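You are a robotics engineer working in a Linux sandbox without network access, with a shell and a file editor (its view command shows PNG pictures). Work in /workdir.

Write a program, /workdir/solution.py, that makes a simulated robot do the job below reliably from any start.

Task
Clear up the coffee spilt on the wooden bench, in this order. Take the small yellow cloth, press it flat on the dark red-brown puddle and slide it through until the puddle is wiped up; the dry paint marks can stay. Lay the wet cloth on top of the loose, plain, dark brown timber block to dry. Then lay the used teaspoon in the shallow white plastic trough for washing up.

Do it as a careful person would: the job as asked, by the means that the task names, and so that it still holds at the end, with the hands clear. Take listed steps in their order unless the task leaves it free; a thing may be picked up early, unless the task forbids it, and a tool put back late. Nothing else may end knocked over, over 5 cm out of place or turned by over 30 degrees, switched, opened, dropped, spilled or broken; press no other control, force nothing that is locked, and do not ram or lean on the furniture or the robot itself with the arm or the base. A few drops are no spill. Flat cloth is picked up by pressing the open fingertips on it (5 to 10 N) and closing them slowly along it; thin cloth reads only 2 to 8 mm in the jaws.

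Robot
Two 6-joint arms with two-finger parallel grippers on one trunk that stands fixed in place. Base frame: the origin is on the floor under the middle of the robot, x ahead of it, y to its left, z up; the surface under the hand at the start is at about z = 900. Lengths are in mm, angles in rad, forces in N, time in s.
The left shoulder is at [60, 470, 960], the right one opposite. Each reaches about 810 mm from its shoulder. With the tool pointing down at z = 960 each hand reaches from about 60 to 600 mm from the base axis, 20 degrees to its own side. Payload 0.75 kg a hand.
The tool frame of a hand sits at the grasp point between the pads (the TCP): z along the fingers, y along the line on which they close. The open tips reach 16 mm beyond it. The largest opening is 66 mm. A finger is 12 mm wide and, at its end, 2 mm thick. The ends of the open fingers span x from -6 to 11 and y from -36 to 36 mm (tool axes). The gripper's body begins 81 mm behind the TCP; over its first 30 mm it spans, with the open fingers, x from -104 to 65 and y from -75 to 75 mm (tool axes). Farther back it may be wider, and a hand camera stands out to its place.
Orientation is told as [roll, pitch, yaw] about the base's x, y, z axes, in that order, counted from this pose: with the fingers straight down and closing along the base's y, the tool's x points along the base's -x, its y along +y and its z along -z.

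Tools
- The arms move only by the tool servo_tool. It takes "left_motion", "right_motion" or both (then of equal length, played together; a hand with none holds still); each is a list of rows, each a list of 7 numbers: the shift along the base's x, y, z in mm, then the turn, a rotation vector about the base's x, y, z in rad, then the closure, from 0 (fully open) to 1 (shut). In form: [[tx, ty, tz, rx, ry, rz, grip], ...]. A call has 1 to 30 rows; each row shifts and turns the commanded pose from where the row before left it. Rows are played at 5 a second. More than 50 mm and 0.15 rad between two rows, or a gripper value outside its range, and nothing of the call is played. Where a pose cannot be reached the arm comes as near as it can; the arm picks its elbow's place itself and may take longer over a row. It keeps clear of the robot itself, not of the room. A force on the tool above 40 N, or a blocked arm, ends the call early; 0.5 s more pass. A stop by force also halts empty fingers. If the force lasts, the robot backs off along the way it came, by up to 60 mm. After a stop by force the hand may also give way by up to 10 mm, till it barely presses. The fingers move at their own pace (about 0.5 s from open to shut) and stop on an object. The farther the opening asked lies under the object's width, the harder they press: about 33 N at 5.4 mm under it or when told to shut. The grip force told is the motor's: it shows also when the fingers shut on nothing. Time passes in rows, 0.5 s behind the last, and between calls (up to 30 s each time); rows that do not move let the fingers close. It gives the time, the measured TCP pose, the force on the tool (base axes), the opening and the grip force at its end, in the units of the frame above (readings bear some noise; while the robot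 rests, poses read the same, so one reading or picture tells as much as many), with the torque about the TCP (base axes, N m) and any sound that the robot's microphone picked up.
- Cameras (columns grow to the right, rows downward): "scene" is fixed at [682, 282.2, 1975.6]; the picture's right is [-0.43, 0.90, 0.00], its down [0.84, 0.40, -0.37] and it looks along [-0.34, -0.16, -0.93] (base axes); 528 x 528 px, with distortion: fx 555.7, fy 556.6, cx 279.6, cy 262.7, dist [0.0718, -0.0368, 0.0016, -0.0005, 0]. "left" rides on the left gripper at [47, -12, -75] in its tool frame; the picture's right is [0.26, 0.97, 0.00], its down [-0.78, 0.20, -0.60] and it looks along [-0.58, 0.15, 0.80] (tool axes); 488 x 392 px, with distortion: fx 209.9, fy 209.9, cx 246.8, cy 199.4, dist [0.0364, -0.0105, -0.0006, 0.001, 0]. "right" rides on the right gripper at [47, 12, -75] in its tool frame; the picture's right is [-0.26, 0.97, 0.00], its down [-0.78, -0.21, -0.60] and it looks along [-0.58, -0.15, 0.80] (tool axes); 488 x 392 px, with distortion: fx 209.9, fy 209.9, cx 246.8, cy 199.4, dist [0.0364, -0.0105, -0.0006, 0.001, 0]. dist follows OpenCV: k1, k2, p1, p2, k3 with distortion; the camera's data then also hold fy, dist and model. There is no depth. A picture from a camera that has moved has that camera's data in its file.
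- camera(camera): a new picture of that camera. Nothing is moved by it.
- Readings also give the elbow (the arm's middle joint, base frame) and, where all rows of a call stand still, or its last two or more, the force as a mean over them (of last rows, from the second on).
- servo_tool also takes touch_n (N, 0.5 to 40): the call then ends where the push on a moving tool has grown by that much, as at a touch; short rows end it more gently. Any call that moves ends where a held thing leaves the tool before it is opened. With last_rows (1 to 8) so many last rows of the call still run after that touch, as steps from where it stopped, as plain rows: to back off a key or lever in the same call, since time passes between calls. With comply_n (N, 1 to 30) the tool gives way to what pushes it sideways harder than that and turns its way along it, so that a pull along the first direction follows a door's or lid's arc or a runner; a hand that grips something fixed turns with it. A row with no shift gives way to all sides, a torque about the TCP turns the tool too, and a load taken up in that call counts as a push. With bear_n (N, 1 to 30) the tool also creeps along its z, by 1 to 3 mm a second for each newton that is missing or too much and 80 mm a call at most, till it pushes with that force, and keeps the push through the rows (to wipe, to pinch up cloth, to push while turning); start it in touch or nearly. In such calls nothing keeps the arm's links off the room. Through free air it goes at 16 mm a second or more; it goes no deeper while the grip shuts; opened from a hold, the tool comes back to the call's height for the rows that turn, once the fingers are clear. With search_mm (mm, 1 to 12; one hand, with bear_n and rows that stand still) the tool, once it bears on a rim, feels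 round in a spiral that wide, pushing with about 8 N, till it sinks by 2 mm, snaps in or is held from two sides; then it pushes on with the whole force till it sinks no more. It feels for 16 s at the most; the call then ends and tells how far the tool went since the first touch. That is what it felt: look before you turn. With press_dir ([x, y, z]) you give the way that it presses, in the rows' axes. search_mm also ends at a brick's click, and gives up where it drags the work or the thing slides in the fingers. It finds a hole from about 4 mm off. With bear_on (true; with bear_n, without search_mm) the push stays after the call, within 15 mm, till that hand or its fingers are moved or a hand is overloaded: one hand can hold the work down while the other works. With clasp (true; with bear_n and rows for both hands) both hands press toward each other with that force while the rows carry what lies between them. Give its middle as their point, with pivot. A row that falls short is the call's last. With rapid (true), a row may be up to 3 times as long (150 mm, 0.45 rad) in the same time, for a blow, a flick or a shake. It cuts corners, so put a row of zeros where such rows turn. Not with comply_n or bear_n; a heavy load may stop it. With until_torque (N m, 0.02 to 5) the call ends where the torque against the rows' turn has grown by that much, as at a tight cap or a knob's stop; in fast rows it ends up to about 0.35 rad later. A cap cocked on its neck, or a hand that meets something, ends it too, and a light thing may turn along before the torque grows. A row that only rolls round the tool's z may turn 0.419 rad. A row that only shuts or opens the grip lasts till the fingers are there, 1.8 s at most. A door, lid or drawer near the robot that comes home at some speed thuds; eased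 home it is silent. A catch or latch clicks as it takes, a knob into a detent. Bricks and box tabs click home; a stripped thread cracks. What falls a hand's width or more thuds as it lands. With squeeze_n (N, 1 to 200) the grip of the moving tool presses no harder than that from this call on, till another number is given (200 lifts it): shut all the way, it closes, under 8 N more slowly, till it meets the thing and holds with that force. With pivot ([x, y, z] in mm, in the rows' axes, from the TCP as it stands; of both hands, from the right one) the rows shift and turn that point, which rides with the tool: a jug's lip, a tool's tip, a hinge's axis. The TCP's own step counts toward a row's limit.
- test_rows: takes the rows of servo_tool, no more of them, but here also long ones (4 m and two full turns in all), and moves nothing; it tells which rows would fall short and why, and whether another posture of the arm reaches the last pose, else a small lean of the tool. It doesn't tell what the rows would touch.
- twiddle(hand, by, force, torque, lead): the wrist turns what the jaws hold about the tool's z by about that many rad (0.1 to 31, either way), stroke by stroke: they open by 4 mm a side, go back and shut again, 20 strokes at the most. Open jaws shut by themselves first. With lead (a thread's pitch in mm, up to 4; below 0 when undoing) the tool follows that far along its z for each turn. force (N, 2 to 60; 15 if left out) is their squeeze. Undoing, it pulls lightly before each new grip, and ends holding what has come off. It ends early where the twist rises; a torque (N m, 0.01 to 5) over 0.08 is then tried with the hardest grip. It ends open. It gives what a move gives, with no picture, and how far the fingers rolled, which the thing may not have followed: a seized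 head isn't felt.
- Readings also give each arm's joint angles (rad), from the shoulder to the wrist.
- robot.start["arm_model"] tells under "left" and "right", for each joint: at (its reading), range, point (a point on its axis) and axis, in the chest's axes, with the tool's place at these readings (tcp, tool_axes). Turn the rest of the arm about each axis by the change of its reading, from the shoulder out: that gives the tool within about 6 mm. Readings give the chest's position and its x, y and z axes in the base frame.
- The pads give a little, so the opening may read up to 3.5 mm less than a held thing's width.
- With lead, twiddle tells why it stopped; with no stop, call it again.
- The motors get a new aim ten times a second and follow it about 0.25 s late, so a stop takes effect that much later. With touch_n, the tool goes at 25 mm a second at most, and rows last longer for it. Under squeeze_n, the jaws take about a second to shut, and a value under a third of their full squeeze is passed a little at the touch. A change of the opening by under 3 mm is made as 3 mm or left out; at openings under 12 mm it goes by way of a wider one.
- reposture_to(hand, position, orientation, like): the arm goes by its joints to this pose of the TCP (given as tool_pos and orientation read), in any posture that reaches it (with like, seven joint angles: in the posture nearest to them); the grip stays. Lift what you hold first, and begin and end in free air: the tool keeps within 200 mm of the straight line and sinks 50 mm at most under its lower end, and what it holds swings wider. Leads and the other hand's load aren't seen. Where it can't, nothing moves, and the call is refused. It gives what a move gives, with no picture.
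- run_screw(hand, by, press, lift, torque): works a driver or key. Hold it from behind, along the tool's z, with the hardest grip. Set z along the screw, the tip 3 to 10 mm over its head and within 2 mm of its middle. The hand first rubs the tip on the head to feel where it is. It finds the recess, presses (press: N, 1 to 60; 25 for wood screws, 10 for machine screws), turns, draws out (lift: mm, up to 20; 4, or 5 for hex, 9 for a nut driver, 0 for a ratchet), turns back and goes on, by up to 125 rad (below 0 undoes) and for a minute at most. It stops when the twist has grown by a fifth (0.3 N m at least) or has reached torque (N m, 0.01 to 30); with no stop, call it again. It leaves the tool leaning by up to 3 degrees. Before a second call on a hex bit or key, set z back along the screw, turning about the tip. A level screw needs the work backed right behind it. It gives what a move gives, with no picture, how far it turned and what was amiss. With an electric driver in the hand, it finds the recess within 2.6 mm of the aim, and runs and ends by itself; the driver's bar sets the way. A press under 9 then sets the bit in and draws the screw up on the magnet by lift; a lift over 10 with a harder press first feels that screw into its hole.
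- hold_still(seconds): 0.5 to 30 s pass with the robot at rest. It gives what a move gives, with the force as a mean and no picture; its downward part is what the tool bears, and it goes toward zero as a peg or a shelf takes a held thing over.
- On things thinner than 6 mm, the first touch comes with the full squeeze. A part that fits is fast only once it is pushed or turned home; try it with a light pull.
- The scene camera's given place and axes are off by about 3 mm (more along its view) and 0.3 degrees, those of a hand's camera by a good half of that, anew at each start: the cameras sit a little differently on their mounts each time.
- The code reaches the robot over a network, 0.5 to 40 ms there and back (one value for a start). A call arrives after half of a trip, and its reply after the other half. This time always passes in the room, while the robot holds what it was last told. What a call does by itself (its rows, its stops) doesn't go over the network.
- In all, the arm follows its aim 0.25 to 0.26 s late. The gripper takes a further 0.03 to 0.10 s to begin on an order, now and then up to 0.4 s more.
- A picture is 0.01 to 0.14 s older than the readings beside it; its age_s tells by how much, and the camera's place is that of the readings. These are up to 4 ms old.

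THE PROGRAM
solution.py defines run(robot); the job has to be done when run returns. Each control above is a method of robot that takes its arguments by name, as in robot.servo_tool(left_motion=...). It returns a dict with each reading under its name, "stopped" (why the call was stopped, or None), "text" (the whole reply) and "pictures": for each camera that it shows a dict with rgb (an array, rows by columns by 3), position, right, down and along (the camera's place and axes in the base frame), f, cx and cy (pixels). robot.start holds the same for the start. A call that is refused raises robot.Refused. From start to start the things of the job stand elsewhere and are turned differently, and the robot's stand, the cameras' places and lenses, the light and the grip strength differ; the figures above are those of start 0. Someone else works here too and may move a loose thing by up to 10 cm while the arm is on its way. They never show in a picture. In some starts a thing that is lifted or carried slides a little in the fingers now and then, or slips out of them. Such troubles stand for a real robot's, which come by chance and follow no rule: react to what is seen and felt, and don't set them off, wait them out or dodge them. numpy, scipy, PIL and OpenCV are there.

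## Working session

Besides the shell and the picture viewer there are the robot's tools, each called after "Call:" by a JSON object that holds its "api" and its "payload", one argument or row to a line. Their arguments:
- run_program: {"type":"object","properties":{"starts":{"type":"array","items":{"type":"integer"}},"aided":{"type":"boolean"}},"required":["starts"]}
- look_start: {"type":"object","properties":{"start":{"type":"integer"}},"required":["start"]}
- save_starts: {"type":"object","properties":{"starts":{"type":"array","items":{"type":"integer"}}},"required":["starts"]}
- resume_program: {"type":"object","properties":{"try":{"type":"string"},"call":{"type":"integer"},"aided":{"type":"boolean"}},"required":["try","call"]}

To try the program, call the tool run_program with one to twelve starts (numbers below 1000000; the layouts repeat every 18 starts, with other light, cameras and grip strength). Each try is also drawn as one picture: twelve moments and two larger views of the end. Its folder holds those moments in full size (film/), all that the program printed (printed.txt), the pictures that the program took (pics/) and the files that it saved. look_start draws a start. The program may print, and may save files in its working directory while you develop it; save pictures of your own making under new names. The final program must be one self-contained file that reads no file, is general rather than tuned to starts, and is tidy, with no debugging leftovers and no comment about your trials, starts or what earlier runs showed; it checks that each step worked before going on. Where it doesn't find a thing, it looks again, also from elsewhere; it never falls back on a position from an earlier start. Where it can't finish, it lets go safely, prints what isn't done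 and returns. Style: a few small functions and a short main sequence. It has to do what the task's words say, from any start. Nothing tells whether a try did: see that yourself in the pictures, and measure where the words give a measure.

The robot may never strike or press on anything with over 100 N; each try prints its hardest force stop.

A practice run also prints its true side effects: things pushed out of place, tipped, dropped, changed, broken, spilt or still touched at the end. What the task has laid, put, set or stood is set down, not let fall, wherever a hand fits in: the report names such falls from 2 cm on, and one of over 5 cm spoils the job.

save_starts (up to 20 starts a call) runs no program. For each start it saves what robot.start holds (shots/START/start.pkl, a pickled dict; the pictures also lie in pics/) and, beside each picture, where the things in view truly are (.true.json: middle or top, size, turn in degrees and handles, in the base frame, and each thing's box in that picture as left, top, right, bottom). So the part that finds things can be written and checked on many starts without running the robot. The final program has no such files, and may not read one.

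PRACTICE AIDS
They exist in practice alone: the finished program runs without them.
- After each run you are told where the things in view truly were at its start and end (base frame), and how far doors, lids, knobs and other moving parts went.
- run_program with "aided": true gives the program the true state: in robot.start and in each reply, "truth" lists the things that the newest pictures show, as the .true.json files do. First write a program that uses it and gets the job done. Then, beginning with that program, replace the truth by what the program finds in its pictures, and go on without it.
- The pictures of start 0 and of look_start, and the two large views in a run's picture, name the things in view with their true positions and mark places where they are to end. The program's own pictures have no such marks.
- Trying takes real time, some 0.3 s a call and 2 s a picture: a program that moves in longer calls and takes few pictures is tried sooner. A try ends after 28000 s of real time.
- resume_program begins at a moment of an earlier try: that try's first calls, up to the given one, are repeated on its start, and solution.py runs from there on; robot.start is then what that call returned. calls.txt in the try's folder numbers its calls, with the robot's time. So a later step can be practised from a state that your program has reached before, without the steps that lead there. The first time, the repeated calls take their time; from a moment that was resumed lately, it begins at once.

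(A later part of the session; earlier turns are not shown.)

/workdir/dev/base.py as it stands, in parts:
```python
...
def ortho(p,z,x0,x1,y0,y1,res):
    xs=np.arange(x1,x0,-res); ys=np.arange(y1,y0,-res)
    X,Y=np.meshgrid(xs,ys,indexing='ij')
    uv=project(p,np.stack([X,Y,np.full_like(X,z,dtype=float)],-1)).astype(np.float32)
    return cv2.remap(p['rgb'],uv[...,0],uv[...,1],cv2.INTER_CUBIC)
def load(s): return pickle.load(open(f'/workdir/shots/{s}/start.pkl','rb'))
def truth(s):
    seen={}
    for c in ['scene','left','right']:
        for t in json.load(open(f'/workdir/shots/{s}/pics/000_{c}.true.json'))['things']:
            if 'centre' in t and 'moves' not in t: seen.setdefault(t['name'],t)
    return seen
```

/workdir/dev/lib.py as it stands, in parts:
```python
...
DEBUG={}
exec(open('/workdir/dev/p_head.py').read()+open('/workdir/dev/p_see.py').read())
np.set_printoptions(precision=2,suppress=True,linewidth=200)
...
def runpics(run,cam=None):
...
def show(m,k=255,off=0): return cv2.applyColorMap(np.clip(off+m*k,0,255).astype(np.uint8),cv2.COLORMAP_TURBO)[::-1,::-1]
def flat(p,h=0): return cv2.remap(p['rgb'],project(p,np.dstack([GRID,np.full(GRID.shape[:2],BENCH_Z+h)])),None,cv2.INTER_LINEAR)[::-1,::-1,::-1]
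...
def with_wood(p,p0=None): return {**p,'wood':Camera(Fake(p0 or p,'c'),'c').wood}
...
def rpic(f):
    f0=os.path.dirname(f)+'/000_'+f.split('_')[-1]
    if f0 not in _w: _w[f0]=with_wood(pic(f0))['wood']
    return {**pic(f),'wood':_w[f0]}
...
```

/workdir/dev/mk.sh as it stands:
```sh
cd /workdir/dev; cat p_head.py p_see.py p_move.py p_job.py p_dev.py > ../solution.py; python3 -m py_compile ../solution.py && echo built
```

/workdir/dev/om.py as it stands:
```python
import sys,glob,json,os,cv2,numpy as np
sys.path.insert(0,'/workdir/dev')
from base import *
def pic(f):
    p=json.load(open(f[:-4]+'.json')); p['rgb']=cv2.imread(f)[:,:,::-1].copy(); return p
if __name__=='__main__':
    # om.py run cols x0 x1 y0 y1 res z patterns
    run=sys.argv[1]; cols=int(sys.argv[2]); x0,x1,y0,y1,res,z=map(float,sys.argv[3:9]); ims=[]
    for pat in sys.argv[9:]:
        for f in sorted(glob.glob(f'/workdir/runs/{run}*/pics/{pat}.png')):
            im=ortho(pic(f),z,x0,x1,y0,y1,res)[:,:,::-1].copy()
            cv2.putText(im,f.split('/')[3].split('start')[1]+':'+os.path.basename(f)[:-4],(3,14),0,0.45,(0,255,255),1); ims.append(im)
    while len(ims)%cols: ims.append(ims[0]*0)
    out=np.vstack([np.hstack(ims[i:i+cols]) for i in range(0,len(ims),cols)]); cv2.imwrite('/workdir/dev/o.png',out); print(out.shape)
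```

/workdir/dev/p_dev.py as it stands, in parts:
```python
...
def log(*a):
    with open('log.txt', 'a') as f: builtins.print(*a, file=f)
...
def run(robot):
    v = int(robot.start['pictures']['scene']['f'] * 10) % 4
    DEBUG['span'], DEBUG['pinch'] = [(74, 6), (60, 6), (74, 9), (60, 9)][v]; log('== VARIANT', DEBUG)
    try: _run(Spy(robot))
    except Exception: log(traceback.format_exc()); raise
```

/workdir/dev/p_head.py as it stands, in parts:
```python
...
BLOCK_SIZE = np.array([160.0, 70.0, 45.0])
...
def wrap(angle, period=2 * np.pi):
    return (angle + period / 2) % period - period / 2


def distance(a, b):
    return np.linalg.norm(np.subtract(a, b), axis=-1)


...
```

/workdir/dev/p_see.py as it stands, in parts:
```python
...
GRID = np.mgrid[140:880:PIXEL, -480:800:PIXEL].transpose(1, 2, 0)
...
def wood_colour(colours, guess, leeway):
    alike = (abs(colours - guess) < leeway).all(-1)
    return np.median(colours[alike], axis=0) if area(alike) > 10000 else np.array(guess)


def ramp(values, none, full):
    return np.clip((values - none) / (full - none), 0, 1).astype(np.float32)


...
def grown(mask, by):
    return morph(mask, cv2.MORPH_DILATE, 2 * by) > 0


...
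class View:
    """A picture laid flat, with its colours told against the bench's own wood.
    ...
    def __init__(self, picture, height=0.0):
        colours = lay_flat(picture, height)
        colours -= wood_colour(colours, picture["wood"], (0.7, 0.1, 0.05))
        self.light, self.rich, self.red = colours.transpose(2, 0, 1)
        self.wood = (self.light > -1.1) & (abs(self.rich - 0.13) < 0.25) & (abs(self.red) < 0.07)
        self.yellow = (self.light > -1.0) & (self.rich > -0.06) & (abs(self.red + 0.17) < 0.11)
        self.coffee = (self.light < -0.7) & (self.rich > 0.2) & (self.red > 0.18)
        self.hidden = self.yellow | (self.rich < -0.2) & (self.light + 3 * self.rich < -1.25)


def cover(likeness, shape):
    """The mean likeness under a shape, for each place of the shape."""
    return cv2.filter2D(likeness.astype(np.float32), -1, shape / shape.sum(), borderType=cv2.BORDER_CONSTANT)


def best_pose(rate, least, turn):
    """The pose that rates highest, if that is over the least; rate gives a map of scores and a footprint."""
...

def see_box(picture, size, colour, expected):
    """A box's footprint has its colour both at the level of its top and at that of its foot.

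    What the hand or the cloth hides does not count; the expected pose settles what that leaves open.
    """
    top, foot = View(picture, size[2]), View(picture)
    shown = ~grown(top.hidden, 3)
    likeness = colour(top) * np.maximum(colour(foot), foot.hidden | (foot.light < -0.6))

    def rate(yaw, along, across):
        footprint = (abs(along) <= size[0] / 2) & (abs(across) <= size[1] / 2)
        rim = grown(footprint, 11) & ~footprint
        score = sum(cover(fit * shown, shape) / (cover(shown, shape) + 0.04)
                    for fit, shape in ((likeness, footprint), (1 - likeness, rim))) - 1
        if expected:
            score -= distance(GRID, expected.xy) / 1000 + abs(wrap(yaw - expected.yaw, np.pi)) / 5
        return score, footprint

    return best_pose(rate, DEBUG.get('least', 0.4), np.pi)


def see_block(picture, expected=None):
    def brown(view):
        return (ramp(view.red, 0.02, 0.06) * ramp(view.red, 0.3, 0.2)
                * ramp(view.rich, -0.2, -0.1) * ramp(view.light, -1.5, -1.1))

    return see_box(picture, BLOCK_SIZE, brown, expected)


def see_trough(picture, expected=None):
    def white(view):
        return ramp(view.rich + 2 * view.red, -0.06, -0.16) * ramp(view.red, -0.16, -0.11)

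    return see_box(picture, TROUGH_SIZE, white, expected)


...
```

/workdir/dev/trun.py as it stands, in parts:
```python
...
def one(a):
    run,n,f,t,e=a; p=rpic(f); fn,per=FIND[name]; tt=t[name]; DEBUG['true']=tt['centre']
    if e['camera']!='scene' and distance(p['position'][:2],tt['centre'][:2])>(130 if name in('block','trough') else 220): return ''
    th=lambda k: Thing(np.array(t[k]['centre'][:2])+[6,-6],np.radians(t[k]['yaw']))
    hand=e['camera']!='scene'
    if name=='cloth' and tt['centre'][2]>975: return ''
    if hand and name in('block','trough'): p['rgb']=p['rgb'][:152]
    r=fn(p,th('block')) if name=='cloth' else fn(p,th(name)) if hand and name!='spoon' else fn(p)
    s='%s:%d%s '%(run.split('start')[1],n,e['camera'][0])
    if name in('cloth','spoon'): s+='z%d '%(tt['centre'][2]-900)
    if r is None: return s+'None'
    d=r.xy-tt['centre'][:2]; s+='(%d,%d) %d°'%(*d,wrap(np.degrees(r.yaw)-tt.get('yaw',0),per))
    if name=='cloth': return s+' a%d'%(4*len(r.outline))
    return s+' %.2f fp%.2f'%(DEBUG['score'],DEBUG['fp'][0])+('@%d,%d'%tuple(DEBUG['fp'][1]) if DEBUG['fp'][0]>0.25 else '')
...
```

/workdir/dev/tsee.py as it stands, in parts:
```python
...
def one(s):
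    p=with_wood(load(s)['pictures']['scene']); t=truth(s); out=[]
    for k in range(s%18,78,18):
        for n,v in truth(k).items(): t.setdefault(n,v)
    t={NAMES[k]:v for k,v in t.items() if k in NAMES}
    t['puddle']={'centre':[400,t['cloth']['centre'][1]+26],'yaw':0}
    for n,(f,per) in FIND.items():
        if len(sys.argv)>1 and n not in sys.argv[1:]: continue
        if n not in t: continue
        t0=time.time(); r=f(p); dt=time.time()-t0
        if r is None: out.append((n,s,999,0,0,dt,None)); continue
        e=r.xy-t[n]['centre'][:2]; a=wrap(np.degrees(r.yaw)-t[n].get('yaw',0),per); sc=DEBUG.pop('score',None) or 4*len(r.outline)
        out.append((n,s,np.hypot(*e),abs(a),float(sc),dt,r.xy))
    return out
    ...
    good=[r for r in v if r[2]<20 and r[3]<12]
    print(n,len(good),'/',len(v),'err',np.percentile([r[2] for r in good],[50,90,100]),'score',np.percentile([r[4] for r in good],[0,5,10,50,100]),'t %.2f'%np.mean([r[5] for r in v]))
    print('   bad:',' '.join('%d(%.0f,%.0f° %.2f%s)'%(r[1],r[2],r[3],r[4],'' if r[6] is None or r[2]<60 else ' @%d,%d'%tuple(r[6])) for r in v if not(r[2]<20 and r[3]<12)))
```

```bash
cd /workdir/dev; python3 - <<'E'
s=open('p_see.py').read()
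s=s.replace("""        if expected:
            score -= distance(GRID, expected.xy) / 1000 + abs(wrap(yaw - expected.yaw, np.pi)) / 5
        return score, footprint
""","""        if expected:
            return score - distance(GRID, expected.xy) / 1000 - abs(wrap(yaw - expected.yaw, np.pi)) / 5, footprint
        return score * (cover(top.wood, rim) > 0.3), footprint
""").replace("grown(top.hidden, 3)","grown(top.hidden, 5)").replace("DEBUG.get('least', 0.4)","DEBUG.get('least', 0.25)")
open('p_see.py','w').write(s)
E
cat > t7.py <<'E'
from lib import *
cols=[]
for s,n,name in [(0,86,'block'),(3,72,'block'),(4,69,'block'),(4,116,'block'),(3,117,'block'),(4,3,'block'),(0,122,'trough'),(0,4,'trough')]:
    f=glob.glob(f'/workdir/runs/011_start{s}/pics/{n:03d}_*.png')[0]; p=rpic(f)
    if 'scene' not in f: p['rgb']=p['rgb'][:152]
    t=[a[3] for a in runpics(f'011_start{s}') if a[1]==n and a[0].endswith(f'start{s}')][0][name]['centre']; h=45 if name=='block' else 50
    v=View(p,h); i=int((880-t[0])/2); j=int((800-t[1])/2); c=lambda m: cv2.resize(np.ascontiguousarray(m[i-70:i+70,j-70:j+70]),(196,196),interpolation=cv2.INTER_NEAREST)
    like=(ramp(v.red, 0.02, 0.06) * ramp(v.red, 0.3, 0.2)* ramp(v.rich, -0.2, -0.1) * ramp(v.light, -1.5, -1.1)) if name=='block' else ramp(v.rich + 2 * v.red, -0.06, -0.16) * ramp(v.red, -0.16, -0.11)
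    m=show(like).copy(); m[grown(v.hidden,5)[::-1,::-1]]=128
    cols.append(np.vstack([c(flat(p,h)),c(show(v.red,800,128)),c(show(v.rich,250,128)),c(m)]))
cv2.imwrite('o.png',np.hstack(cols))
E
python3 t7.py;python3 trun.py 011 trough scene 0; python3 trun.py 011 block scene -1
```

```text
trough 0:4s (8,11) 5° 0.49 fp0.40@748,402 | 12:3s (-3,2) 1° 0.75 fp0.42@558,-432 | 3:3s (7,2) 0° 0.64 fp0.21 | 4:3s (-2,8) -2° 0.72 fp0.50@324,-442 | 8:4s (-8,9) 0° 0.60 fp0.29@780,334 | 9:4s (-4,1) -1° 0.71 fp0.36@446,-378
block 0:133s (0,2) 1° 0.51 fp0.06 | 12:89s (-4,1) 1° 0.50 fp0.21 | 3:117s (9,6) 1° 0.43 fp0.06 | 4:116s (1,4) 0° 0.34 fp0.09 | 8:132s (1,13) 9° 0.50 fp0.04 | 9:81s (-7,3) -1° 0.63 fp0.04
```

View /workdir/dev/o.png

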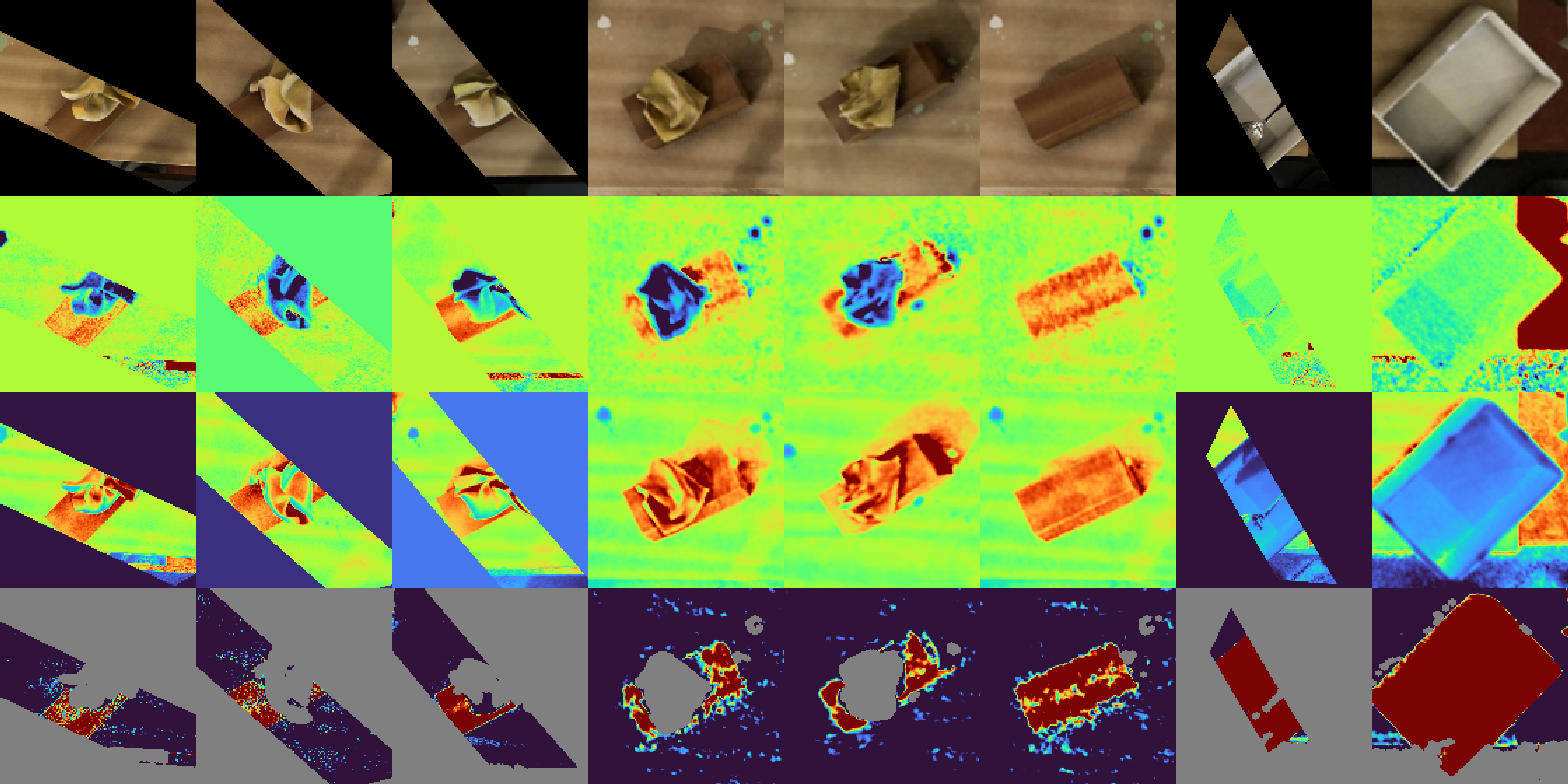

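```bash
cd /workdir/dev; python3 - <<'E'
s=open('p_see.py').read()
a=s.index('def see_box'); b=s.index('def see_trough')
s=s[:a]+'''def see_box(picture, size, colour, expected):
    """A box's footprint has its colour both at the level of its top and at that of its foot.

    Given an expected pose, the box may be partly hidden by the hand or the cloth, and that
    pose settles what the picture leaves open.
    """
    top, foot = View(picture, size[2]), View(picture)
    likeness = colour(top) * ~top.hidden * np.maximum(colour(foot), foot.hidden | (foot.light < -0.6))
    shown = ~grown(top.hidden, 5) if expected else top.seen

    def share(fit, shape):
        return cover(fit * shown, shape) / (cover(shown, shape) + 0.04 if expected else 1)

    def rate(yaw, along, across):
        footprint = (abs(along) <= size[0] / 2) & (abs(across) <= size[1] / 2)
        score = share(likeness, footprint) + share(1 - likeness, grown(footprint, 11) & ~footprint) - 1
        if expected:
            score -= distance(GRID, expected.xy) / 1000 + abs(wrap(yaw - expected.yaw, np.pi)) / 5
        return score, footprint

    return best_pose(rate, DEBUG.get('least', 0.25 if expected else 0.5), np.pi)


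def see_block(picture, expected=None):
    def brown(view):
        red = cv2.GaussianBlur(view.red, (0, 0), 1)
        return (ramp(red + view.rich / 4, 0.04, 0.1) * ramp(red, 0.0, 0.03) * ramp(red, 0.3, 0.2)
                * ramp(view.light, -1.5, -1.1))

    return see_box(picture, BLOCK_SIZE, brown, expected)


'''+s[b:]
s=s.replace("""        colours -= wood_colour(""","""        self.seen = colours[..., 0] > np.log(4.1)
        colours -= wood_colour(""")
open('p_see.py','w').write(s)
s=open('trun.py').read()
s=s.replace("if hand and name!='spoon' else","if (hand or name=='block' and t['cloth']['centre'][2]>930) and name!='spoon' else")
open('trun.py','w').write(s)
s=open('tsee.py').read()
s=s.replace("t0=time.time(); r=f(p)","DEBUG['true']=t[n]['centre']; DEBUG['fp']=[0]; t0=time.time(); r=f(p)").replace("float(sc),dt,r.xy))","float(sc),dt,r.xy,DEBUG['fp'][0]))").replace("'t %.2f'%","'fp',np.percentile([r[7] for r in good],[50,90,100]),'t %.2f'%")
open('tsee.py','w').write(s)
E
python3 trun.py 011 trough scene 0; python3 trun.py 011 block scene 0,-1;  python3 trun.py 011 block left; python3 tsee.py block trough
```

```text
trough 0:4s (-8,-3) 1° 0.65 fp0.20 | 12:3s (-3,2) 1° 0.81 fp0.31@352,-404 | 3:3s (1,4) 0° 0.67 fp0.18 | 4:3s (-2,8) -2° 0.79 fp0.22 | 8:4s (-10,9) 0° 0.67 fp0.22 | 9:4s (-6,1) -1° 0.78 fp0.35@482,-406
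block 0:4s (2,-2) 1° 0.79 fp0.05 | 0:133s (4,0) 1° 0.48 fp0.00 | 12:3s (-2,-1) 1° 0.90 fp0.10 | 12:89s (-2,-1) 1° 0.56 fp0.00 | 3:3s (9,4) 1° 0.83 fp0.08 | 3:117s (9,4) 1° 0.48 fp0.00 | 4:3s (1,6) 0° 0.89 fp0.07 | 4:116s (3,4) 0° 0.54 fp0.00 | 8:4s (9,1) 9° 0.49 fp0.04 | 8:132s (11,-5) 1° 0.17 fp0.00 | 9:4s (-5,3) -1° 0.89 fp0.07 | 9:81s (-5,3) -1° 0.69 fp0.00
block 0:86l (-6,-2) -3° 0.64 fp0.07 | 0:93l (-6,-2) -3° 0.64 fp0.18 | 12:22l None | 12:26l None | 12:31l None | 12:79l (-4,-1) 1° 0.71 fp0.01 | 12:86l (-4,-1) 1° 0.45 fp0.12 | 3:72l (1,6) -3° 0.51 fp0.10 | 3:79l (-3,12) -3° 0.51 fp0.23 | 4:69l (-7,-8) 0° 0.41 fp0.01 | 4:76l (-3,-6) 4° 0.51 fp0.22 | 8:32l None | 8:85l (3,3) 1° 0.62 fp0.00 | 8:92l (1,3) 1° 0.57 fp0.00 | 9:70l (5,-1) -1° 0.71 fp0.00 | 9:78l (5,-1) -1° 0.67 fp0.00
block 72 / 78 err [ 6.56 12.92 19.42] score [0.4  0.54 0.58 0.79 0.9 ] fp [0.06 0.09 0.14] t 0.75
   bad: 1(48,7° 0.46) 12(25,9° 0.66) 31(30,23° 0.40) 37(24,1° 0.59) 55(21,1° 0.77) 62(13,13° 0.54)
trough 69 / 74 err [ 7.21 13.29 16.49] score [0.54 0.59 0.63 0.69 0.84] fp [0.22 0.31 0.42] t 0.75
   bad: 2(24,2° 0.60) 10(23,0° 0.73) 45(22,9° 0.54) 56(26,2° 0.67) 77(24,6° 0.59)
```

```bash
cd /workdir/dev; cat > t7.py <<'E'
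from lib import *
cols=[]
for s in ['8:4','8:132',1,31,12,55,62,37]:
    if isinstance(s,str):
        s,n=map(int,s.split(':')); p=rpic(f'/workdir/runs/011_start{s}/pics/{n:03d}_scene.png')
    else: p=with_wood(load(s)['pictures']['scene'])
    t=truth(s%18)['dark timber offcut']['centre']; h=45
    v=View(p,h); i=int((880-t[0])/2); j=int((800-t[1])/2); c=lambda m: cv2.resize(np.ascontiguousarray(m[i-65:i+65,j-65:j+65]),(196,196),interpolation=cv2.INTER_NEAREST)
    red=cv2.GaussianBlur(v.red,(0,0),1)
    like=ramp(red + v.rich / 4, 0.04, 0.1) * ramp(red, 0.0, 0.03) * ramp(red, 0.3, 0.2)* ramp(v.light, -1.5, -1.1)
    m=show(like).copy(); m[v.hidden[::-1,::-1]]=128
    cols.append(np.vstack([c(flat(p,h)),c(show(red,800,128)),c(show(v.rich,250,128)),c(m)]))
cv2.imwrite('o.png',np.hstack(cols))
E
python3 t7.py
```

```text
(no output)
```

View /workdir/dev/o.png

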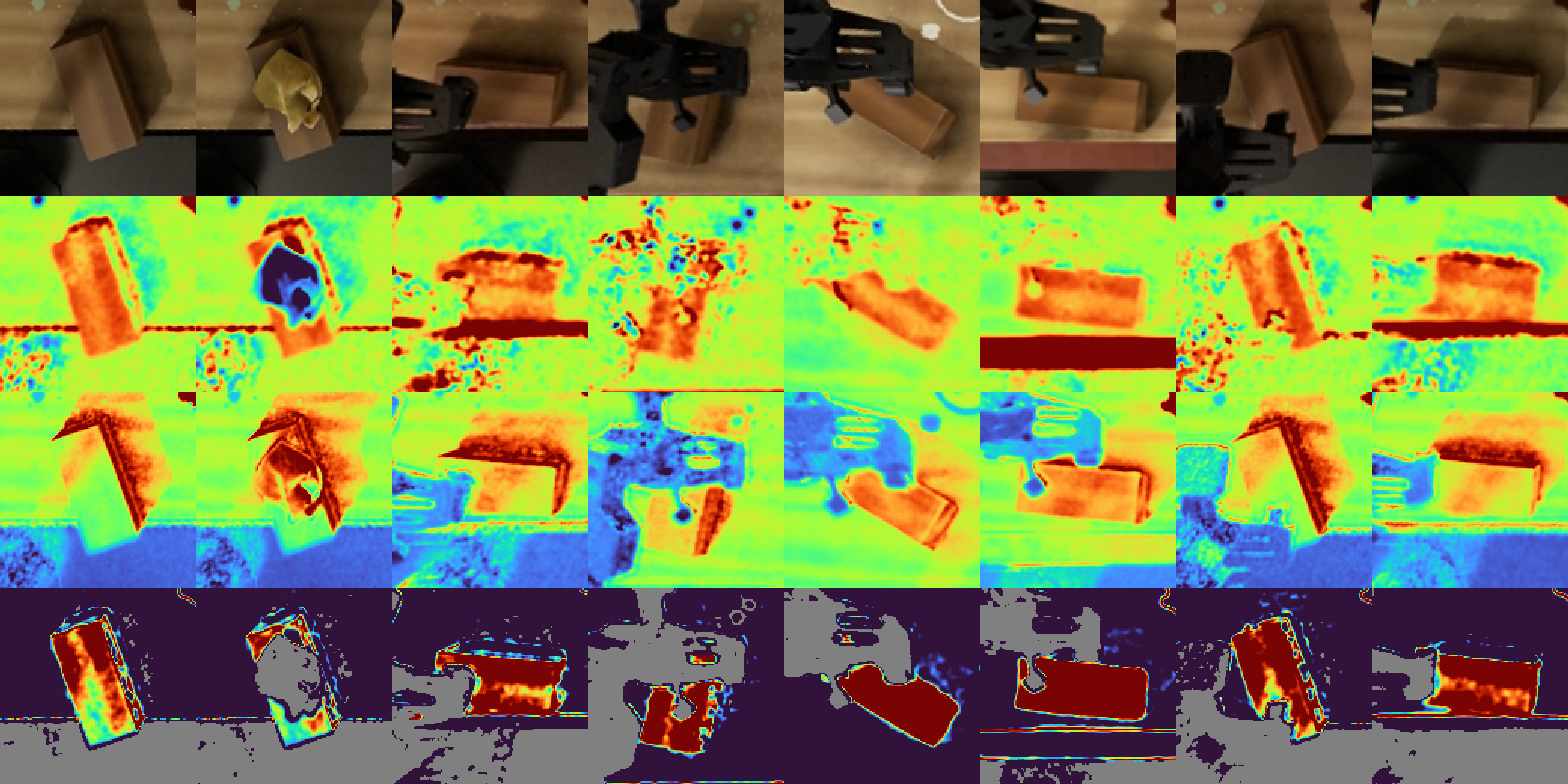

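```bash
cd /workdir/dev; python3 - <<'E'
s=open('p_see.py').read()
s=s.replace("""        return (ramp(red + view.rich / 4, 0.04, 0.1) * ramp(red, 0.0, 0.03) * ramp(red, 0.3, 0.2)
                * ramp(view.light, -1.5, -1.1))""","""        return (ramp(red + np.clip(view.rich, 0, 0.25) / 6, 0.035, 0.08) * ramp(red, 0.3, 0.2)
                * ramp(view.rich, -0.25, -0.15) * ramp(view.light, -1.5, -1.1))""")
s=s.replace("""        self.yellow = (self.light > -1.0) & (self.rich > -0.06) & (abs(self.red + 0.17) < 0.11)
""","""        self.yellow = ((self.light > -1.1) & (self.rich > -0.06) & (self.red > -0.3)
                       & (self.red < -0.06 * np.maximum(1, 0.8 - self.light)))
""")
open('p_see.py','w').write(s)
E
python3 trun.py 011 block scene 0,-1;  python3 trun.py 011 block left; python3 trun.py 011 cloth scene 0,-1; python3 trun.py 011 cloth left 0; python3 tsee.py cloth; sh mk.sh
```

```text
block 0:4s (0,0) 1° 0.79 fp0.06 | 0:133s (2,2) 1° 0.51 fp0.00 | 12:3s (-2,-1) 1° 0.87 fp0.15 | 12:89s (-4,-1) 1° 0.54 fp0.00 | 3:3s (9,4) 1° 0.84 fp0.08 | 3:117s (9,4) 1° 0.49 fp0.00 | 4:3s (1,6) 0° 0.88 fp0.07 | 4:116s (3,4) 0° 0.51 fp0.00 | 8:4s (3,7) 1° 0.72 fp0.05 | 8:132s (3,11) 5° 0.37 fp0.00 | 9:4s (-7,3) -1° 0.89 fp0.08 | 9:81s (-5,3) -1° 0.70 fp0.00
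block 0:86l (-8,-2) -3° 0.63 fp0.07 | 0:93l (-6,-2) -3° 0.64 fp0.18 | 12:22l None | 12:26l None | 12:31l None | 12:79l (-4,1) 1° 0.70 fp0.01 | 12:86l (-6,3) 5° 0.42 fp0.13 | 3:72l (1,6) -3° 0.50 fp0.11 | 3:79l (-1,8) -3° 0.53 fp0.25@362,572 | 4:69l (-7,-8) 0° 0.41 fp0.01 | 4:76l (-7,-6) 0° 0.51 fp0.23 | 8:32l None | 8:85l (-1,1) 1° 0.66 fp0.00 | 8:92l (1,3) 1° 0.60 fp0.00 | 9:70l (3,-1) -1° 0.72 fp0.00 | 9:78l (3,-1) -1° 0.68 fp0.02
cloth 0:4s z2 (-3,-3) 0° a9104 | 0:133s z54 (4,2) 0° a6532 | 12:3s z2 (-6,-3) 0° a8772 | 12:89s z58 (5,5) 0° a3584 | 3:3s z2 (5,-1) 0° a9160 | 3:117s z52 (6,2) 0° a5964 | 4:3s z2 (-6,1) 0° a8992 | 4:116s z55 (2,8) 0° a6112 | 8:4s z2 (0,4) 0° a8892 | 8:132s z56 (4,16) 0° a5424 | 9:4s z2 (-9,1) 0° a8820 | 9:81s z54 (-5,2) 0° a5388
cloth 0:9l z2 (-17,12) 0° a5656 | 12:8l z2 (-11,4) 0° a6392 | 3:9l z2 (-11,6) 0° a6700 | 4:7l z2 (-3,2) 0° a8408 | 8:9l z2 (-6,3) 0° a6864 | 9:9l z2 (-4,0) 0° a7540
cloth 78 / 78 err [ 5.8  10.32 19.99] score [8624.  8683.4 8756.  8962.  9440. ] fp [0. 0. 0.] t 0.03
   bad: 
built
```

Call:
{"api": "run_program", "payload": {
  "starts": [1,2,5,8],
  "aided": true
}}

```text
start 1: the program ran to its end; ended at 265 s after 164 calls; force stops 4, the hardest at 56 N; side effects: none; picture: runs/012_start1/film.png
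truly, at the start (base frame, mm): tack cloth middle [721.0, 171.0, 902.0], its own corners [[766.0, 214.0, 901.0], [762.0, 215.0, 902.0], [762.0, 213.0, 903.0], [765.0, 211.0, 904.0]], 28% lying open; dark timber offcut middle [273.0, 330.0, 922.0], turned -95.0 degrees; teaspoon middle [292.0, 136.0, 907.0], turned 105.0 degrees; paste trough top [366.0, -94.0, 904.0], turned -165.0 degrees; paste trough middle [366.0, -94.0, 925.0], turned -165.0 degrees; green cordless driver chuck middle [540.0, 24.0, 932.0], turned to 0.0 degrees (shut 0.0, open 360.0); green cordless driver middle [604.0, -78.0, 932.0], turned 90.0 degrees; green cordless driver trigger middle [595.0, -70.0, 932.0], slid to -0.0 (shut 0.0, open 9.0)
truly, at the end (base frame, mm): tack cloth middle [263.0, 335.0, 953.0], its own corners [[309.0, 394.0, 946.0], [305.0, 389.0, 946.0], [291.0, 278.0, 963.0], [235.0, 291.0, 946.0]], 28% lying open; dark timber offcut middle [272.0, 337.0, 922.0], turned -103.0 degrees; teaspoon middle [292.0, 136.0, 907.0], turned 105.0 degrees; paste trough top [366.0, -94.0, 904.0], turned -165.0 degrees; cordless heat gun middle [579.0, 780.0, 932.0], turned 90.0 degrees; cordless heat gun trigger middle [570.0, 740.0, 932.0], slid to -0.0 (shut 0.0, open 9.0); paint tin lid middle [560.0, 985.0, 1010.0], turned -90.0 degrees; sage paint tin middle [560.0, 985.0, 953.0], turned -90.0 degrees; tool battery middle [702.0, 725.0, 932.0], turned 90.0 degrees; work glove middle [669.0, -881.0, 938.0]; work glove middle [680.0, -824.0, 923.0]
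truly, parts that move: green cordless driver chuck turns from 0 (shut) to 360 (open) degrees: 0 at the start, 0 to 0 on the way, 0 at the end; green cordless driver trigger slides from 0 (shut) to 9 (open) mm: -0 at the start, -0 to -0 on the way, -0 at the end; cordless heat gun trigger slides from 0 (shut) to 9 (open) mm: -0 at the start, -0 to -0 on the way, -0 at the end; second brass screw slides from 0 (shut) to 25 (open) mm: 0 at the start, 0 to 0 on the way, 0 at the end; left brass screw slides from 0 (shut) to 25 (open) mm: 0 at the start, 0 to 0 on the way, 0 at the end; third brass screw slides from 0 (shut) to 25 (open) mm: 0 at the start, 0 to 0 on the way, 0 at the end; battery release latch turns from 0 (shut) to 13 (open) degrees: -0 at the start, -0 to -0 on the way, -0 at the end

start 2: the program ran to its end; ended at 103 s after 61 calls; force stops 0; side effects: none; picture: runs/012_start2/film.png
truly, at the start (base frame, mm): tack cloth middle [721.0, 172.0, 902.0], its own corners [[766.0, 214.0, 901.0], [762.0, 216.0, 902.0], [762.0, 213.0, 903.0], [765.0, 212.0, 904.0]], 28% lying open; dark timber offcut middle [356.0, 473.0, 922.0], turned 120.0 degrees; teaspoon middle [274.0, 135.0, 907.0], turned 171.0 degrees; paste trough top [331.0, -68.0, 904.0], turned 170.0 degrees; cordless heat gun middle [579.0, 780.0, 932.0], turned 90.0 degrees
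truly, at the end (base frame, mm): tack cloth middle [356.0, 453.0, 954.0], its own corners [[354.0, 484.0, 945.0], [353.0, 471.0, 947.0], [377.0, 476.0, 947.0], [386.0, 474.0, 947.0]], 17% lying open; dark timber offcut middle [356.0, 473.0, 922.0], turned 120.0 degrees; teaspoon middle [274.0, 135.0, 907.0], turned 171.0 degrees; paste trough top [331.0, -68.0, 904.0], turned 170.0 degrees; cordless heat gun middle [579.0, 780.0, 932.0], turned 90.0 degrees; cordless heat gun trigger middle [570.0, 740.0, 932.0], slid to -0.0 (shut 0.0, open 9.0); paint tin lid middle [560.0, 985.0, 1010.0], turned -90.0 degrees; sage paint tin middle [560.0, 985.0, 953.0], turned -90.0 degrees; tool battery middle [701.0, 725.0, 932.0], turned 90.0 degrees; work glove middle [680.0, -824.0, 923.0]; work glove middle [670.0, -880.0, 938.0]
truly, parts that move: cordless heat gun trigger slides from 0 (shut) to 9 (open) mm: -0 at the start, -0 to -0 on the way, -0 at the end; left brass screw slides from 0 (shut) to 25 (open) mm: 0 at the start, 0 to 0 on the way, 0 at the end; second brass screw slides from 0 (shut) to 25 (open) mm: 0 at the start, 0 to 0 on the way, 0 at the end; green cordless driver chuck turns from 0 (shut) to 360 (open) degrees: 0 at the start, 0 to 0 on the way, 0 at the end; battery release latch turns from 0 (shut) to 13 (open) degrees: -0 at the start, -0 to -0 on the way, -0 at the end; green cordless driver trigger slides from 0 (shut) to 9 (open) mm: -0 at the start, -0 to -0 on the way, -0 at the end; third brass screw slides from 0 (shut) to 25 (open) mm: 0 at the start, 0 to 0 on the way, 0 at the end

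start 5: the program ran to its end; ended at 119 s after 61 calls; force stops 0; side effects: none; picture: runs/012_start5/film.png
truly, at the start (base frame, mm): tack cloth middle [721.0, 122.0, 902.0], its own corners [[766.0, 164.0, 901.0], [762.0, 166.0, 902.0], [762.0, 163.0, 903.0], [765.0, 162.0, 904.0]], 28% lying open; dark timber offcut middle [451.0, 357.0, 922.0], turned 149.0 degrees; teaspoon middle [388.0, -11.0, 907.0], turned 171.0 degrees; paste trough top [359.0, -217.0, 904.0], turned 18.0 degrees; paste trough middle [359.0, -217.0, 925.0], turned 18.0 degrees; green cordless driver chuck middle [540.0, -25.0, 932.0], turned to 0.0 degrees (shut 0.0, open 360.0); green cordless driver middle [604.0, -128.0, 932.0], turned 90.0 degrees; green cordless driver trigger middle [595.0, -120.0, 932.0], slid to -0.0 (shut 0.0, open 9.0)
truly, at the end (base frame, mm): tack cloth middle [469.0, 348.0, 954.0], its own corners [[460.0, 344.0, 945.0], [460.0, 350.0, 946.0], [487.0, 393.0, 942.0], [492.0, 389.0, 944.0]], 18% lying open; dark timber offcut middle [451.0, 357.0, 922.0], turned 149.0 degrees; teaspoon middle [388.0, -11.0, 907.0], turned 171.0 degrees; paste trough top [359.0, -217.0, 904.0], turned 18.0 degrees; cordless heat gun middle [579.0, 730.0, 932.0], turned 90.0 degrees; tool battery middle [701.0, 675.0, 932.0], turned 90.0 degrees
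truly, parts that move: green cordless driver chuck turns from 0 (shut) to 360 (open) degrees: 0 at the start, 0 to 0 on the way, 0 at the end; green cordless driver trigger slides from 0 (shut) to 9 (open) mm: -0 at the start, -0 to -0 on the way, -0 at the end; second brass screw slides from 0 (shut) to 25 (open) mm: 0 at the start, 0 to 0 on the way, 0 at the end; left brass screw slides from 0 (shut) to 25 (open) mm: 0 at the start, 0 to 0 on the way, 0 at the end; third brass screw slides from 0 (shut) to 25 (open) mm: 0 at the start, 0 to 0 on the way, 0 at the end; rusty screw slides from 0 (shut) to 25 (open) mm: 25 at the start, 25 to 25 on the way, 25 at the end; battery release latch turns from 0 (shut) to 13 (open) degrees: -0 at the start, -0 to -0 on the way, -0 at the end

start 8: the program ran to its end; ended at 120 s after 61 calls; force stops 0; side effects: none; picture: runs/012_start8/film.png
truly, at the start (base frame, mm): tack cloth middle [721.0, 121.0, 902.0], its own corners [[766.0, 164.0, 901.0], [762.0, 165.0, 902.0], [762.0, 163.0, 903.0], [765.0, 161.0, 904.0]], 28% lying open; dark timber offcut middle [287.0, 285.0, 922.0], turned -161.0 degrees; teaspoon middle [275.0, 83.0, 907.0], turned -11.0 degrees; paste trough top [348.0, -79.0, 904.0], turned 84.0 degrees; paste trough middle [348.0, -79.0, 925.0], turned 84.0 degrees; green cordless driver chuck middle [540.0, -26.0, 932.0], turned to 0.0 degrees (shut 0.0, open 360.0); green cordless driver middle [604.0, -128.0, 932.0], turned 90.0 degrees; green cordless driver trigger middle [595.0, -120.0, 932.0], slid to -0.0 (shut 0.0, open 9.0)
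truly, at the end (base frame, mm): tack cloth middle [298.0, 272.0, 955.0], its own corners [[262.0, 282.0, 945.0], [296.0, 296.0, 946.0], [282.0, 292.0, 946.0], [289.0, 297.0, 945.0]], 19% lying open; dark timber offcut middle [287.0, 285.0, 922.0], turned -161.0 degrees; teaspoon middle [275.0, 83.0, 907.0], turned -11.0 degrees; paste trough top [348.0, -79.0, 904.0], turned 84.0 degrees; tool battery middle [702.0, 675.0, 932.0], turned 90.0 degrees; cordless sander middle [326.0, 1100.0, 969.0], turned 180.0 degrees
truly, parts that move: green cordless driver chuck turns from 0 (shut) to 360 (open) degrees: 0 at the start, 0 to 0 on the way, 0 at the end; green cordless driver trigger slides from 0 (shut) to 9 (open) mm: -0 at the start, -0 to -0 on the way, -0 at the end; left brass screw slides from 0 (shut) to 25 (open) mm: 0 at the start, 0 to 0 on the way, 0 at the end; second brass screw slides from 0 (shut) to 25 (open) mm: 0 at the start, 0 to 0 on the way, 0 at the end; third brass screw slides from 0 (shut) to 25 (open) mm: 0 at the start, 0 to 0 on the way, 0 at the end; battery release latch turns from 0 (shut) to 13 (open) degrees: -0 at the start, -0 to -0 on the way, -0 at the end
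```

```bash
cd /workdir/runs; for s in 2 5 8; do echo "--- $s"; grep -E "^(==|!!|   SAW|Trace)" 012_start$s/log.txt | cut -c1-110 | tr '\n' ';' | sed 's/   SAW see_//g'; echo; done; echo; grep -vE "PIC" 012_start1/log.txt | grep -E "^(==|!!|   SAW|Trace)|STOP|TRUE (block|spoon)|squeeze" | cut -c1-170 | sed 's/   SAW see_//g' | tr '\n' ';'; cat 012_start1/printed.txt
```

```text
--- 2
== VARIANT {'span': 60, 'pinch': 6};puddle [402. 199.] 0° h0 a1824 0.00;block [356. 470.] 119° h0 a11204 0.81;spoon [286. 130.] 168° h0 a1648 0.54;trough [328. -92.] 168° h0 a33748 0.60;== take_cloth;cloth [717. 163.] 0° h0 a9356 0.00;cloth [717. 176.] 0° h0 a8320 0.00;== wipe;smears None 0.00;block [356. 470.] 119° h0 a11204 0.83;== lay_cloth;block [356. 470.] 119° h0 a11204 0.57;block [356. 468.] 119° h0 a11204 0.48;cloth [352. 447.] 0° h45 a5972 0.00;trough [328. -92.] 168° h0 a33748 0.60;spoon_in [236. -56.] 264° h0 a1616 0.48;
--- 5
== VARIANT {'span': 60, 'pinch': 6};puddle [400. 144.] 0° h0 a1544 0.00;block [452. 350.] 148° h0 a11228 0.88;spoon [390. -18.] 172° h0 a1624 0.68;trough [ 356. -226.] 20° h0 a33748 0.71;== take_cloth;cloth [719. 114.] 0° h0 a9032 0.00;cloth [720. 117.] 0° h0 a8420 0.00;== wipe;smears None 0.00;block [454. 348.] 148° h0 a11228 0.89;== lay_cloth;block [456. 356.] 148° h0 a11228 0.67;block [452. 348.] 148° h0 a11228 0.68;cloth [471. 342.] 0° h45 a5368 0.00;trough [ 356. -226.] 20° h0 a33748 0.71;spoon_in [ 370. -164.] 16° h0 a1596 0.42;
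--- 8
== VARIANT {'span': 60, 'pinch': 9};puddle [402. 159.] 0° h0 a1720 0.00;block [290. 292.] 20° h0 a11188 0.75;spoon [278.  92.] 348° h0 a1648 0.55;trough [338. -70.] 84° h0 a33748 0.67;== take_cloth;cloth [721. 126.] 0° h0 a8964 0.00;cloth [713. 126.] 0° h0 a7220 0.00;== wipe;smears None 0.00;block [290. 292.] 20° h0 a11188 0.73;== lay_cloth;block [280. 284.] 20° h0 a11188 0.64;block [292. 292.] 20° h0 a11188 0.45;cloth [302. 279.] 0° h45 a5192 0.00;trough [338. -70.] 84° h0 a33748 0.68;spoon_in [290. -24.] 268° h0 a1588 0.45;

== VARIANT {'span': 60, 'pinch': 6};      TRUE block [273, 330, 922] -95.0 0 ;      TRUE spoon [292, 136, 907] 105.0 0 ;puddle [406. 199.] 0° h0 a1836 0.00;block [278. 324.] 84° h0 a11220 0.63;spoon [296. 132.] 108° h0 a1624 0.57;trough [368. -98.] 16° h0 a33748 0.75;== take_cloth;cloth [724. 164.] 0° h0 a9144 0.00;cloth [704. 179.] 0° h0 a6356 0.00;cloth [701. 185.] 0° h0 a6128 0.00;18 l t32 12 d [0 0 0] -> [696 213 897] [  2 -40 -53] F [12  0 12] w 1.5 g 30.6 bear_n=6 squeeze_n=200 ;== wipe;smears None 0.00;block [278. 324.] 84° h0 a11220 0.62;== lay_cloth;block [282. 342.] 88° h0 a11196 0.34;block [270. 312.] 92° h0 a11196 0.61;cloth [306. 372.] 0° h45 a6568 0.00;== take_cloth;cloth [305. 372.] 0° h45 a6496 0.00;cloth [300. 384.] 0° h45 a5624 0.00;71 l t129 12 d [0 0 0] -> [283 363 946] [-1  0  2] F [ 4 -1 15] w 2.4 g 30.7 bear_n=6 squeeze_n=200 ;== lay_cloth;block [286. 420.] 92° h0 a11196 0.40;block None 0.25;block [270. 310.] 92° h0 a11196 0.61;cloth [298. 417.] 0° h0 a3288 0.00;== take_cloth;cloth [319. 411.] 0° h0 a1408 0.00;cloth [316. 406.] 0° h0 a5160 0.00;93 l t166 4 d [  8 -16 -36] -> [318 414 946] [  2  -2 -62] F [ 2 -1  7] w 66.0 g 0.1 STOP stopped in row 4 (left hand): the force on the tool passed its limit at 56 N (th;!! UPSET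 stopped in row 4 (left hand): the force on the tool passed its limit at 56 N (the readings are from after the stop); the commanded pose is now the measured one;block [270. 308.] 92° h0 a11196 0.62;cloth [292. 416.] 0° h0 a5144 0.00;== take_cloth;cloth [292. 415.] 0° h0 a5504 0.00;cloth [318. 361.] 0° h0 a4804 0.00;cloth [314. 406.] 0° h0 a9516 0.00;cloth [320. 437.] 0° h0 a11620 0.00;110 l t186 6 d [  7  59 -29] -> [270 393 948] [-2 -1 18] F [-4  3 -2] w 66.0 g 0.1 STOP stopped in row 4 (left hand): the force on the tool passed its limit at 51 N (the ;!! UPSET stopped in row 4 (left hand): the force on the tool passed its limit at 51 N (the readings are from after the stop); the commanded pose is now the measured one;      TRUE block [272, 337, 922] -103.0 0 ;block [274. 320.] 76° h0 a11220 0.61;cloth [310. 395.] 0° h45 a4804 0.00;== take_cloth;cloth [310. 395.] 0° h45 a4772 0.00;cloth [319. 424.] 0° h0 a8544 0.00;cloth [316. 397.] 0° h0 a7604 0.00;cloth [325. 411.] 0° h0 a8916 0.00;127 l t206 7 d [ 10 -27 -29] -> [293 401 942] [-2 -2 17] F [ 3 -1  1] w 66.0 g 0.0 STOP stopped in row 7 (left hand): the force on the tool passed its limit at 40 N (the ;!! UPSET stopped in row 7 (left hand): the force on the tool passed its limit at 40 N (the readings are from after the stop); the commanded pose is now the measured one;block [274. 320.] 76° h0 a11220 0.62;cloth [307. 418.] 0° h0 a5980 0.00;== take_cloth;cloth [305. 423.] 0° h0 a5256 0.00;cloth [319. 417.] 0° h0 a6420 0.00;137 l t218 5 d [  7  11 -35] -> [302 420 943] [-2 -3 -8] F [-4  2  2] w 66.0 g 0.1 STOP stopped in row 5 (left hand): the force on the tool passed its limit at 40 N (the ;!! UPSET stopped in row 5 (left hand): the force on the tool passed its limit at 40 N (the readings are from after the stop); the commanded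 pose is now the measured one;block [274. 322.] 76° h0 a11220 0.62;cloth [307. 414.] 0° h0 a5940 0.00;== take_cloth;cloth [317. 388.] 0° h45 a5284 0.00;cloth [301. 406.] 0° h45 a3676 0.00;149 l t240 12 d [0 0 0] -> [299 374 946] [  0  -1 -14] F [ 3 -1 12] w 3.0 g 30.9 bear_n=6 squeeze_n=200 ;== lay_cloth;block None 0.25;block [276. 332.] 76° h0 a11220 0.45;cloth [273. 339.] 0° h45 a6940 0.00;trough [368. -98.] 16° h0 a33748 0.75;spoon_in [308. -50.] 8° h0 a1624 0.41;
```

```bash
cd /workdir/dev; ls ../runs/012_start1/pics/*.png | xargs -n1 basename | tr '\n' ' '; sed -n '14,34p' ../runs/012_start1/log.txt | cut -c1-130; grep -A22 -m1 "== lay_cloth" ../runs/012_start1/log.txt | cut -c1-120
cat > sh.py <<'E'
import sys,glob,cv2,numpy as np
from lib import *
from base import ortho
# sh.py cols run:n[@x,y,z] ...   hand pictures as they are, scene pictures as a flat crop
cols=int(sys.argv[1]); ims=[]
for a in sys.argv[2:]:
    spec,_,at=a.partition('@'); run,n=spec.split(':'); r,s=run.split('_')
    f=glob.glob(f'/workdir/runs/{int(r):03d}_start{s}/pics/{int(n):03d}_*.png')[0]
    if at:
        x,y,z=map(float,at.split(',')); im=ortho(pic(f),900+z,x-125,x+125,y-156,y+156,1.0)[:,:,::-1].copy()
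    else: im=cv2.resize(cv2.imread(f),(312,250),interpolation=cv2.INTER_AREA)
    cv2.putText(im,spec,(3,14),0,0.45,(0,255,255),1); ims.append(im)
while len(ims)%cols: ims.append(ims[0]*0)
cv2.imwrite('m.png',np.vstack([np.hstack(ims[i:i+cols]) for i in range(0,len(ims),cols)]))
E
```

```text
000_left.png 000_right.png 000_scene.png 004_scene.png 005_scene.png 006_scene.png 011_left.png 016_left.png 063_scene.png 064_scene.png 067_left.png 078_scene.png 079_scene.png 080_scene.png 084_left.png 093_left.png 096_left.png 107_scene.png 108_scene.png 109_scene.png 113_left.png 118_scene.png 119_scene.png 120_scene.png 124_left.png 127_left.png 132_left.png 136_scene.png 137_scene.png 138_scene.png 142_left.png 145_left.png 150_left.png 154_scene.png 155_scene.png 156_scene.png 160_left.png 164_scene.png 165_scene.png 166_scene.png 170_left.png 178_left.png 187_scene.png 188_scene.png 189_scene.png 190_scene.png == take_cloth
5 PIC 3 scene ['overview', 'pictures', 'find']
   SAW see_cloth [724. 164.] 0° h0 a9144 0.00
6 l t14 1 d [0 0 0] -> [ 327  695 1122] [-1  0 40] F [-5 -5 -5] w 66.0 g 0.0 
7 l t18 21 d [ 337 -485 -129] -> [670 212 987] [  0 -37 -38] F [-28   9  -8] w 66.0 g 0.0 
8 l t20 2 d [ 13 -14 -37] -> [682 197 949] [  0 -37 -39] F [-25   9  -2] w 66.0 g 0.1 
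9 PIC 4 left ['look', 'take_cloth', 'g']
   SAW see_cloth [704. 179.] 0° h0 a6356 0.00
10 l t21 2 d [-19  23  46] -> [665 217 966] [ -1 -34 -46] F [-1  0 -7] w 66.0 g 0.1 
11 l t22 1 d [-3  3 29] -> [663 218 997] [  0 -35 -47] F [23 -7  2] w 66.0 g 0.0 
12 l t23 2 d [  9  -9 -47] -> [671 212 977] [  2 -37 -48] F [13 -4  7] w 66.0 g 0.1 
13 l t23 1 d [  1  -4 -26] -> [670 210 953] [  0 -36 -47] F [-28   9  -5] w 66.0 g 0.1 
14 PIC 5 left ['look', 'take_cloth', 'g']
   SAW see_cloth [701. 185.] 0° h0 a6128 0.00
15 l t24 3 d [ 13  -4 -33] -> [680 203 919] [  0 -37 -53] F [-29   7  -2] w 66.0 g 0.1 
16 l t25 1 d [4 2 1] -> [685 204 920] [  0 -38 -53] F [-31  10  -4] w 66.0 g 0.0 
17 l t28 12 d [0 0 0] -> [688 204 897] [  0 -39 -53] F [13 -3 13] w 65.1 g 0.1 bear_n=6 
18 l t32 12 d [0 0 0] -> [696 213 897] [  2 -40 -53] F [12  0 12] w 1.5 g 30.6 bear_n=6 squeeze_n=200 
19 l t34 6 d [-9 12 50] -> [677 216 903] [ -1 -37 -52] F [ 32 -10  -3] w 1.5 g 31.3 
20 l t35 4 d [-28  36  97] -> [653 250 998] [ -2 -36 -52] F [-2  0 -8] w 1.5 g 30.9 
== wipe
== lay_cloth
52 l t92 20 d [ -45 -328  -25] -> [ 281  374 1044] [  0   0 -94] F [-6  3  0] w 0.9 g 30.6 
53 PIC 8 left ['look', 'line_up', 'lay_cloth']
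      TRUE cloth [294, 403, 961] 1050.0 0.28 spread 172 low 901
   SAW see_block [282. 342.] 88° h0 a11196 0.34
54 l t94 1 d [  1 -22  -4] -> [ 280  354 1038] [  0   0 -93] F [-10   6  -7] w 0.9 g 31.0 
55 l t96 7 d [  2  -2 -73] -> [287 349 969] [  0   0 -92] F [1 1 8] w 0.9 g 31.1 
56 l t97 1 d [-5  3 -4] -> [283 352 962] [  0   0 -92] F [ 6 -3  5] w 0.9 g 31.2 
57 l t101 17 d [0 0 0] -> [282 352 952] [  0   0 -92] F [1 0 8] w 0.9 g 31.3 bear_n=2 
58 l t102 1 d [0 0 5] -> [280 353 952] [  0   0 -92] F [-9  4 -4] w 0.9 g 31.1 
59 l t104 6 d [0 0 0] -> [280 353 952] [ -1   0 -92] F [-4  4 -4] w 59.7 g 0.1 
60 l t106 6 d [ 0  0 80] -> [ 281  352 1024] [ -2   1 -92] F [  2   1 -10] w 59.7 g 0.1 
61 l t110 20 d [ 48 348  96] -> [ 328  693 1126] [ 1  0 40] F [-11 -10 -12] w 59.7 g 0.1 
62 PIC 9 scene ['overview', 'pictures', 'find']
      TRUE cloth [300, 388, 934] 965.0 0.31 spread 136 low 901
   SAW see_block [270. 312.] 92° h0 a11196 0.61
63 PIC 10 scene ['overview', 'pictures', 'find']
   SAW see_cloth [306. 372.] 0° h45 a6568 0.00
== take_cloth
64 PIC 11 scene ['overview', 'pictures', 'find']
   SAW see_cloth [305. 372.] 0° h45 a6496 0.00
65 l t113 1 d [0 0 0] -> [ 328  695 1127] [ 2  0 40] F [-12  -9 -13] w 65.7 g 0.0 
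66 l t116 12 d [ -77 -340  -87] -> [ 251  360 1046] [ 0 -1  2] F [0 0 8] w 65.7 g 0.1 
```

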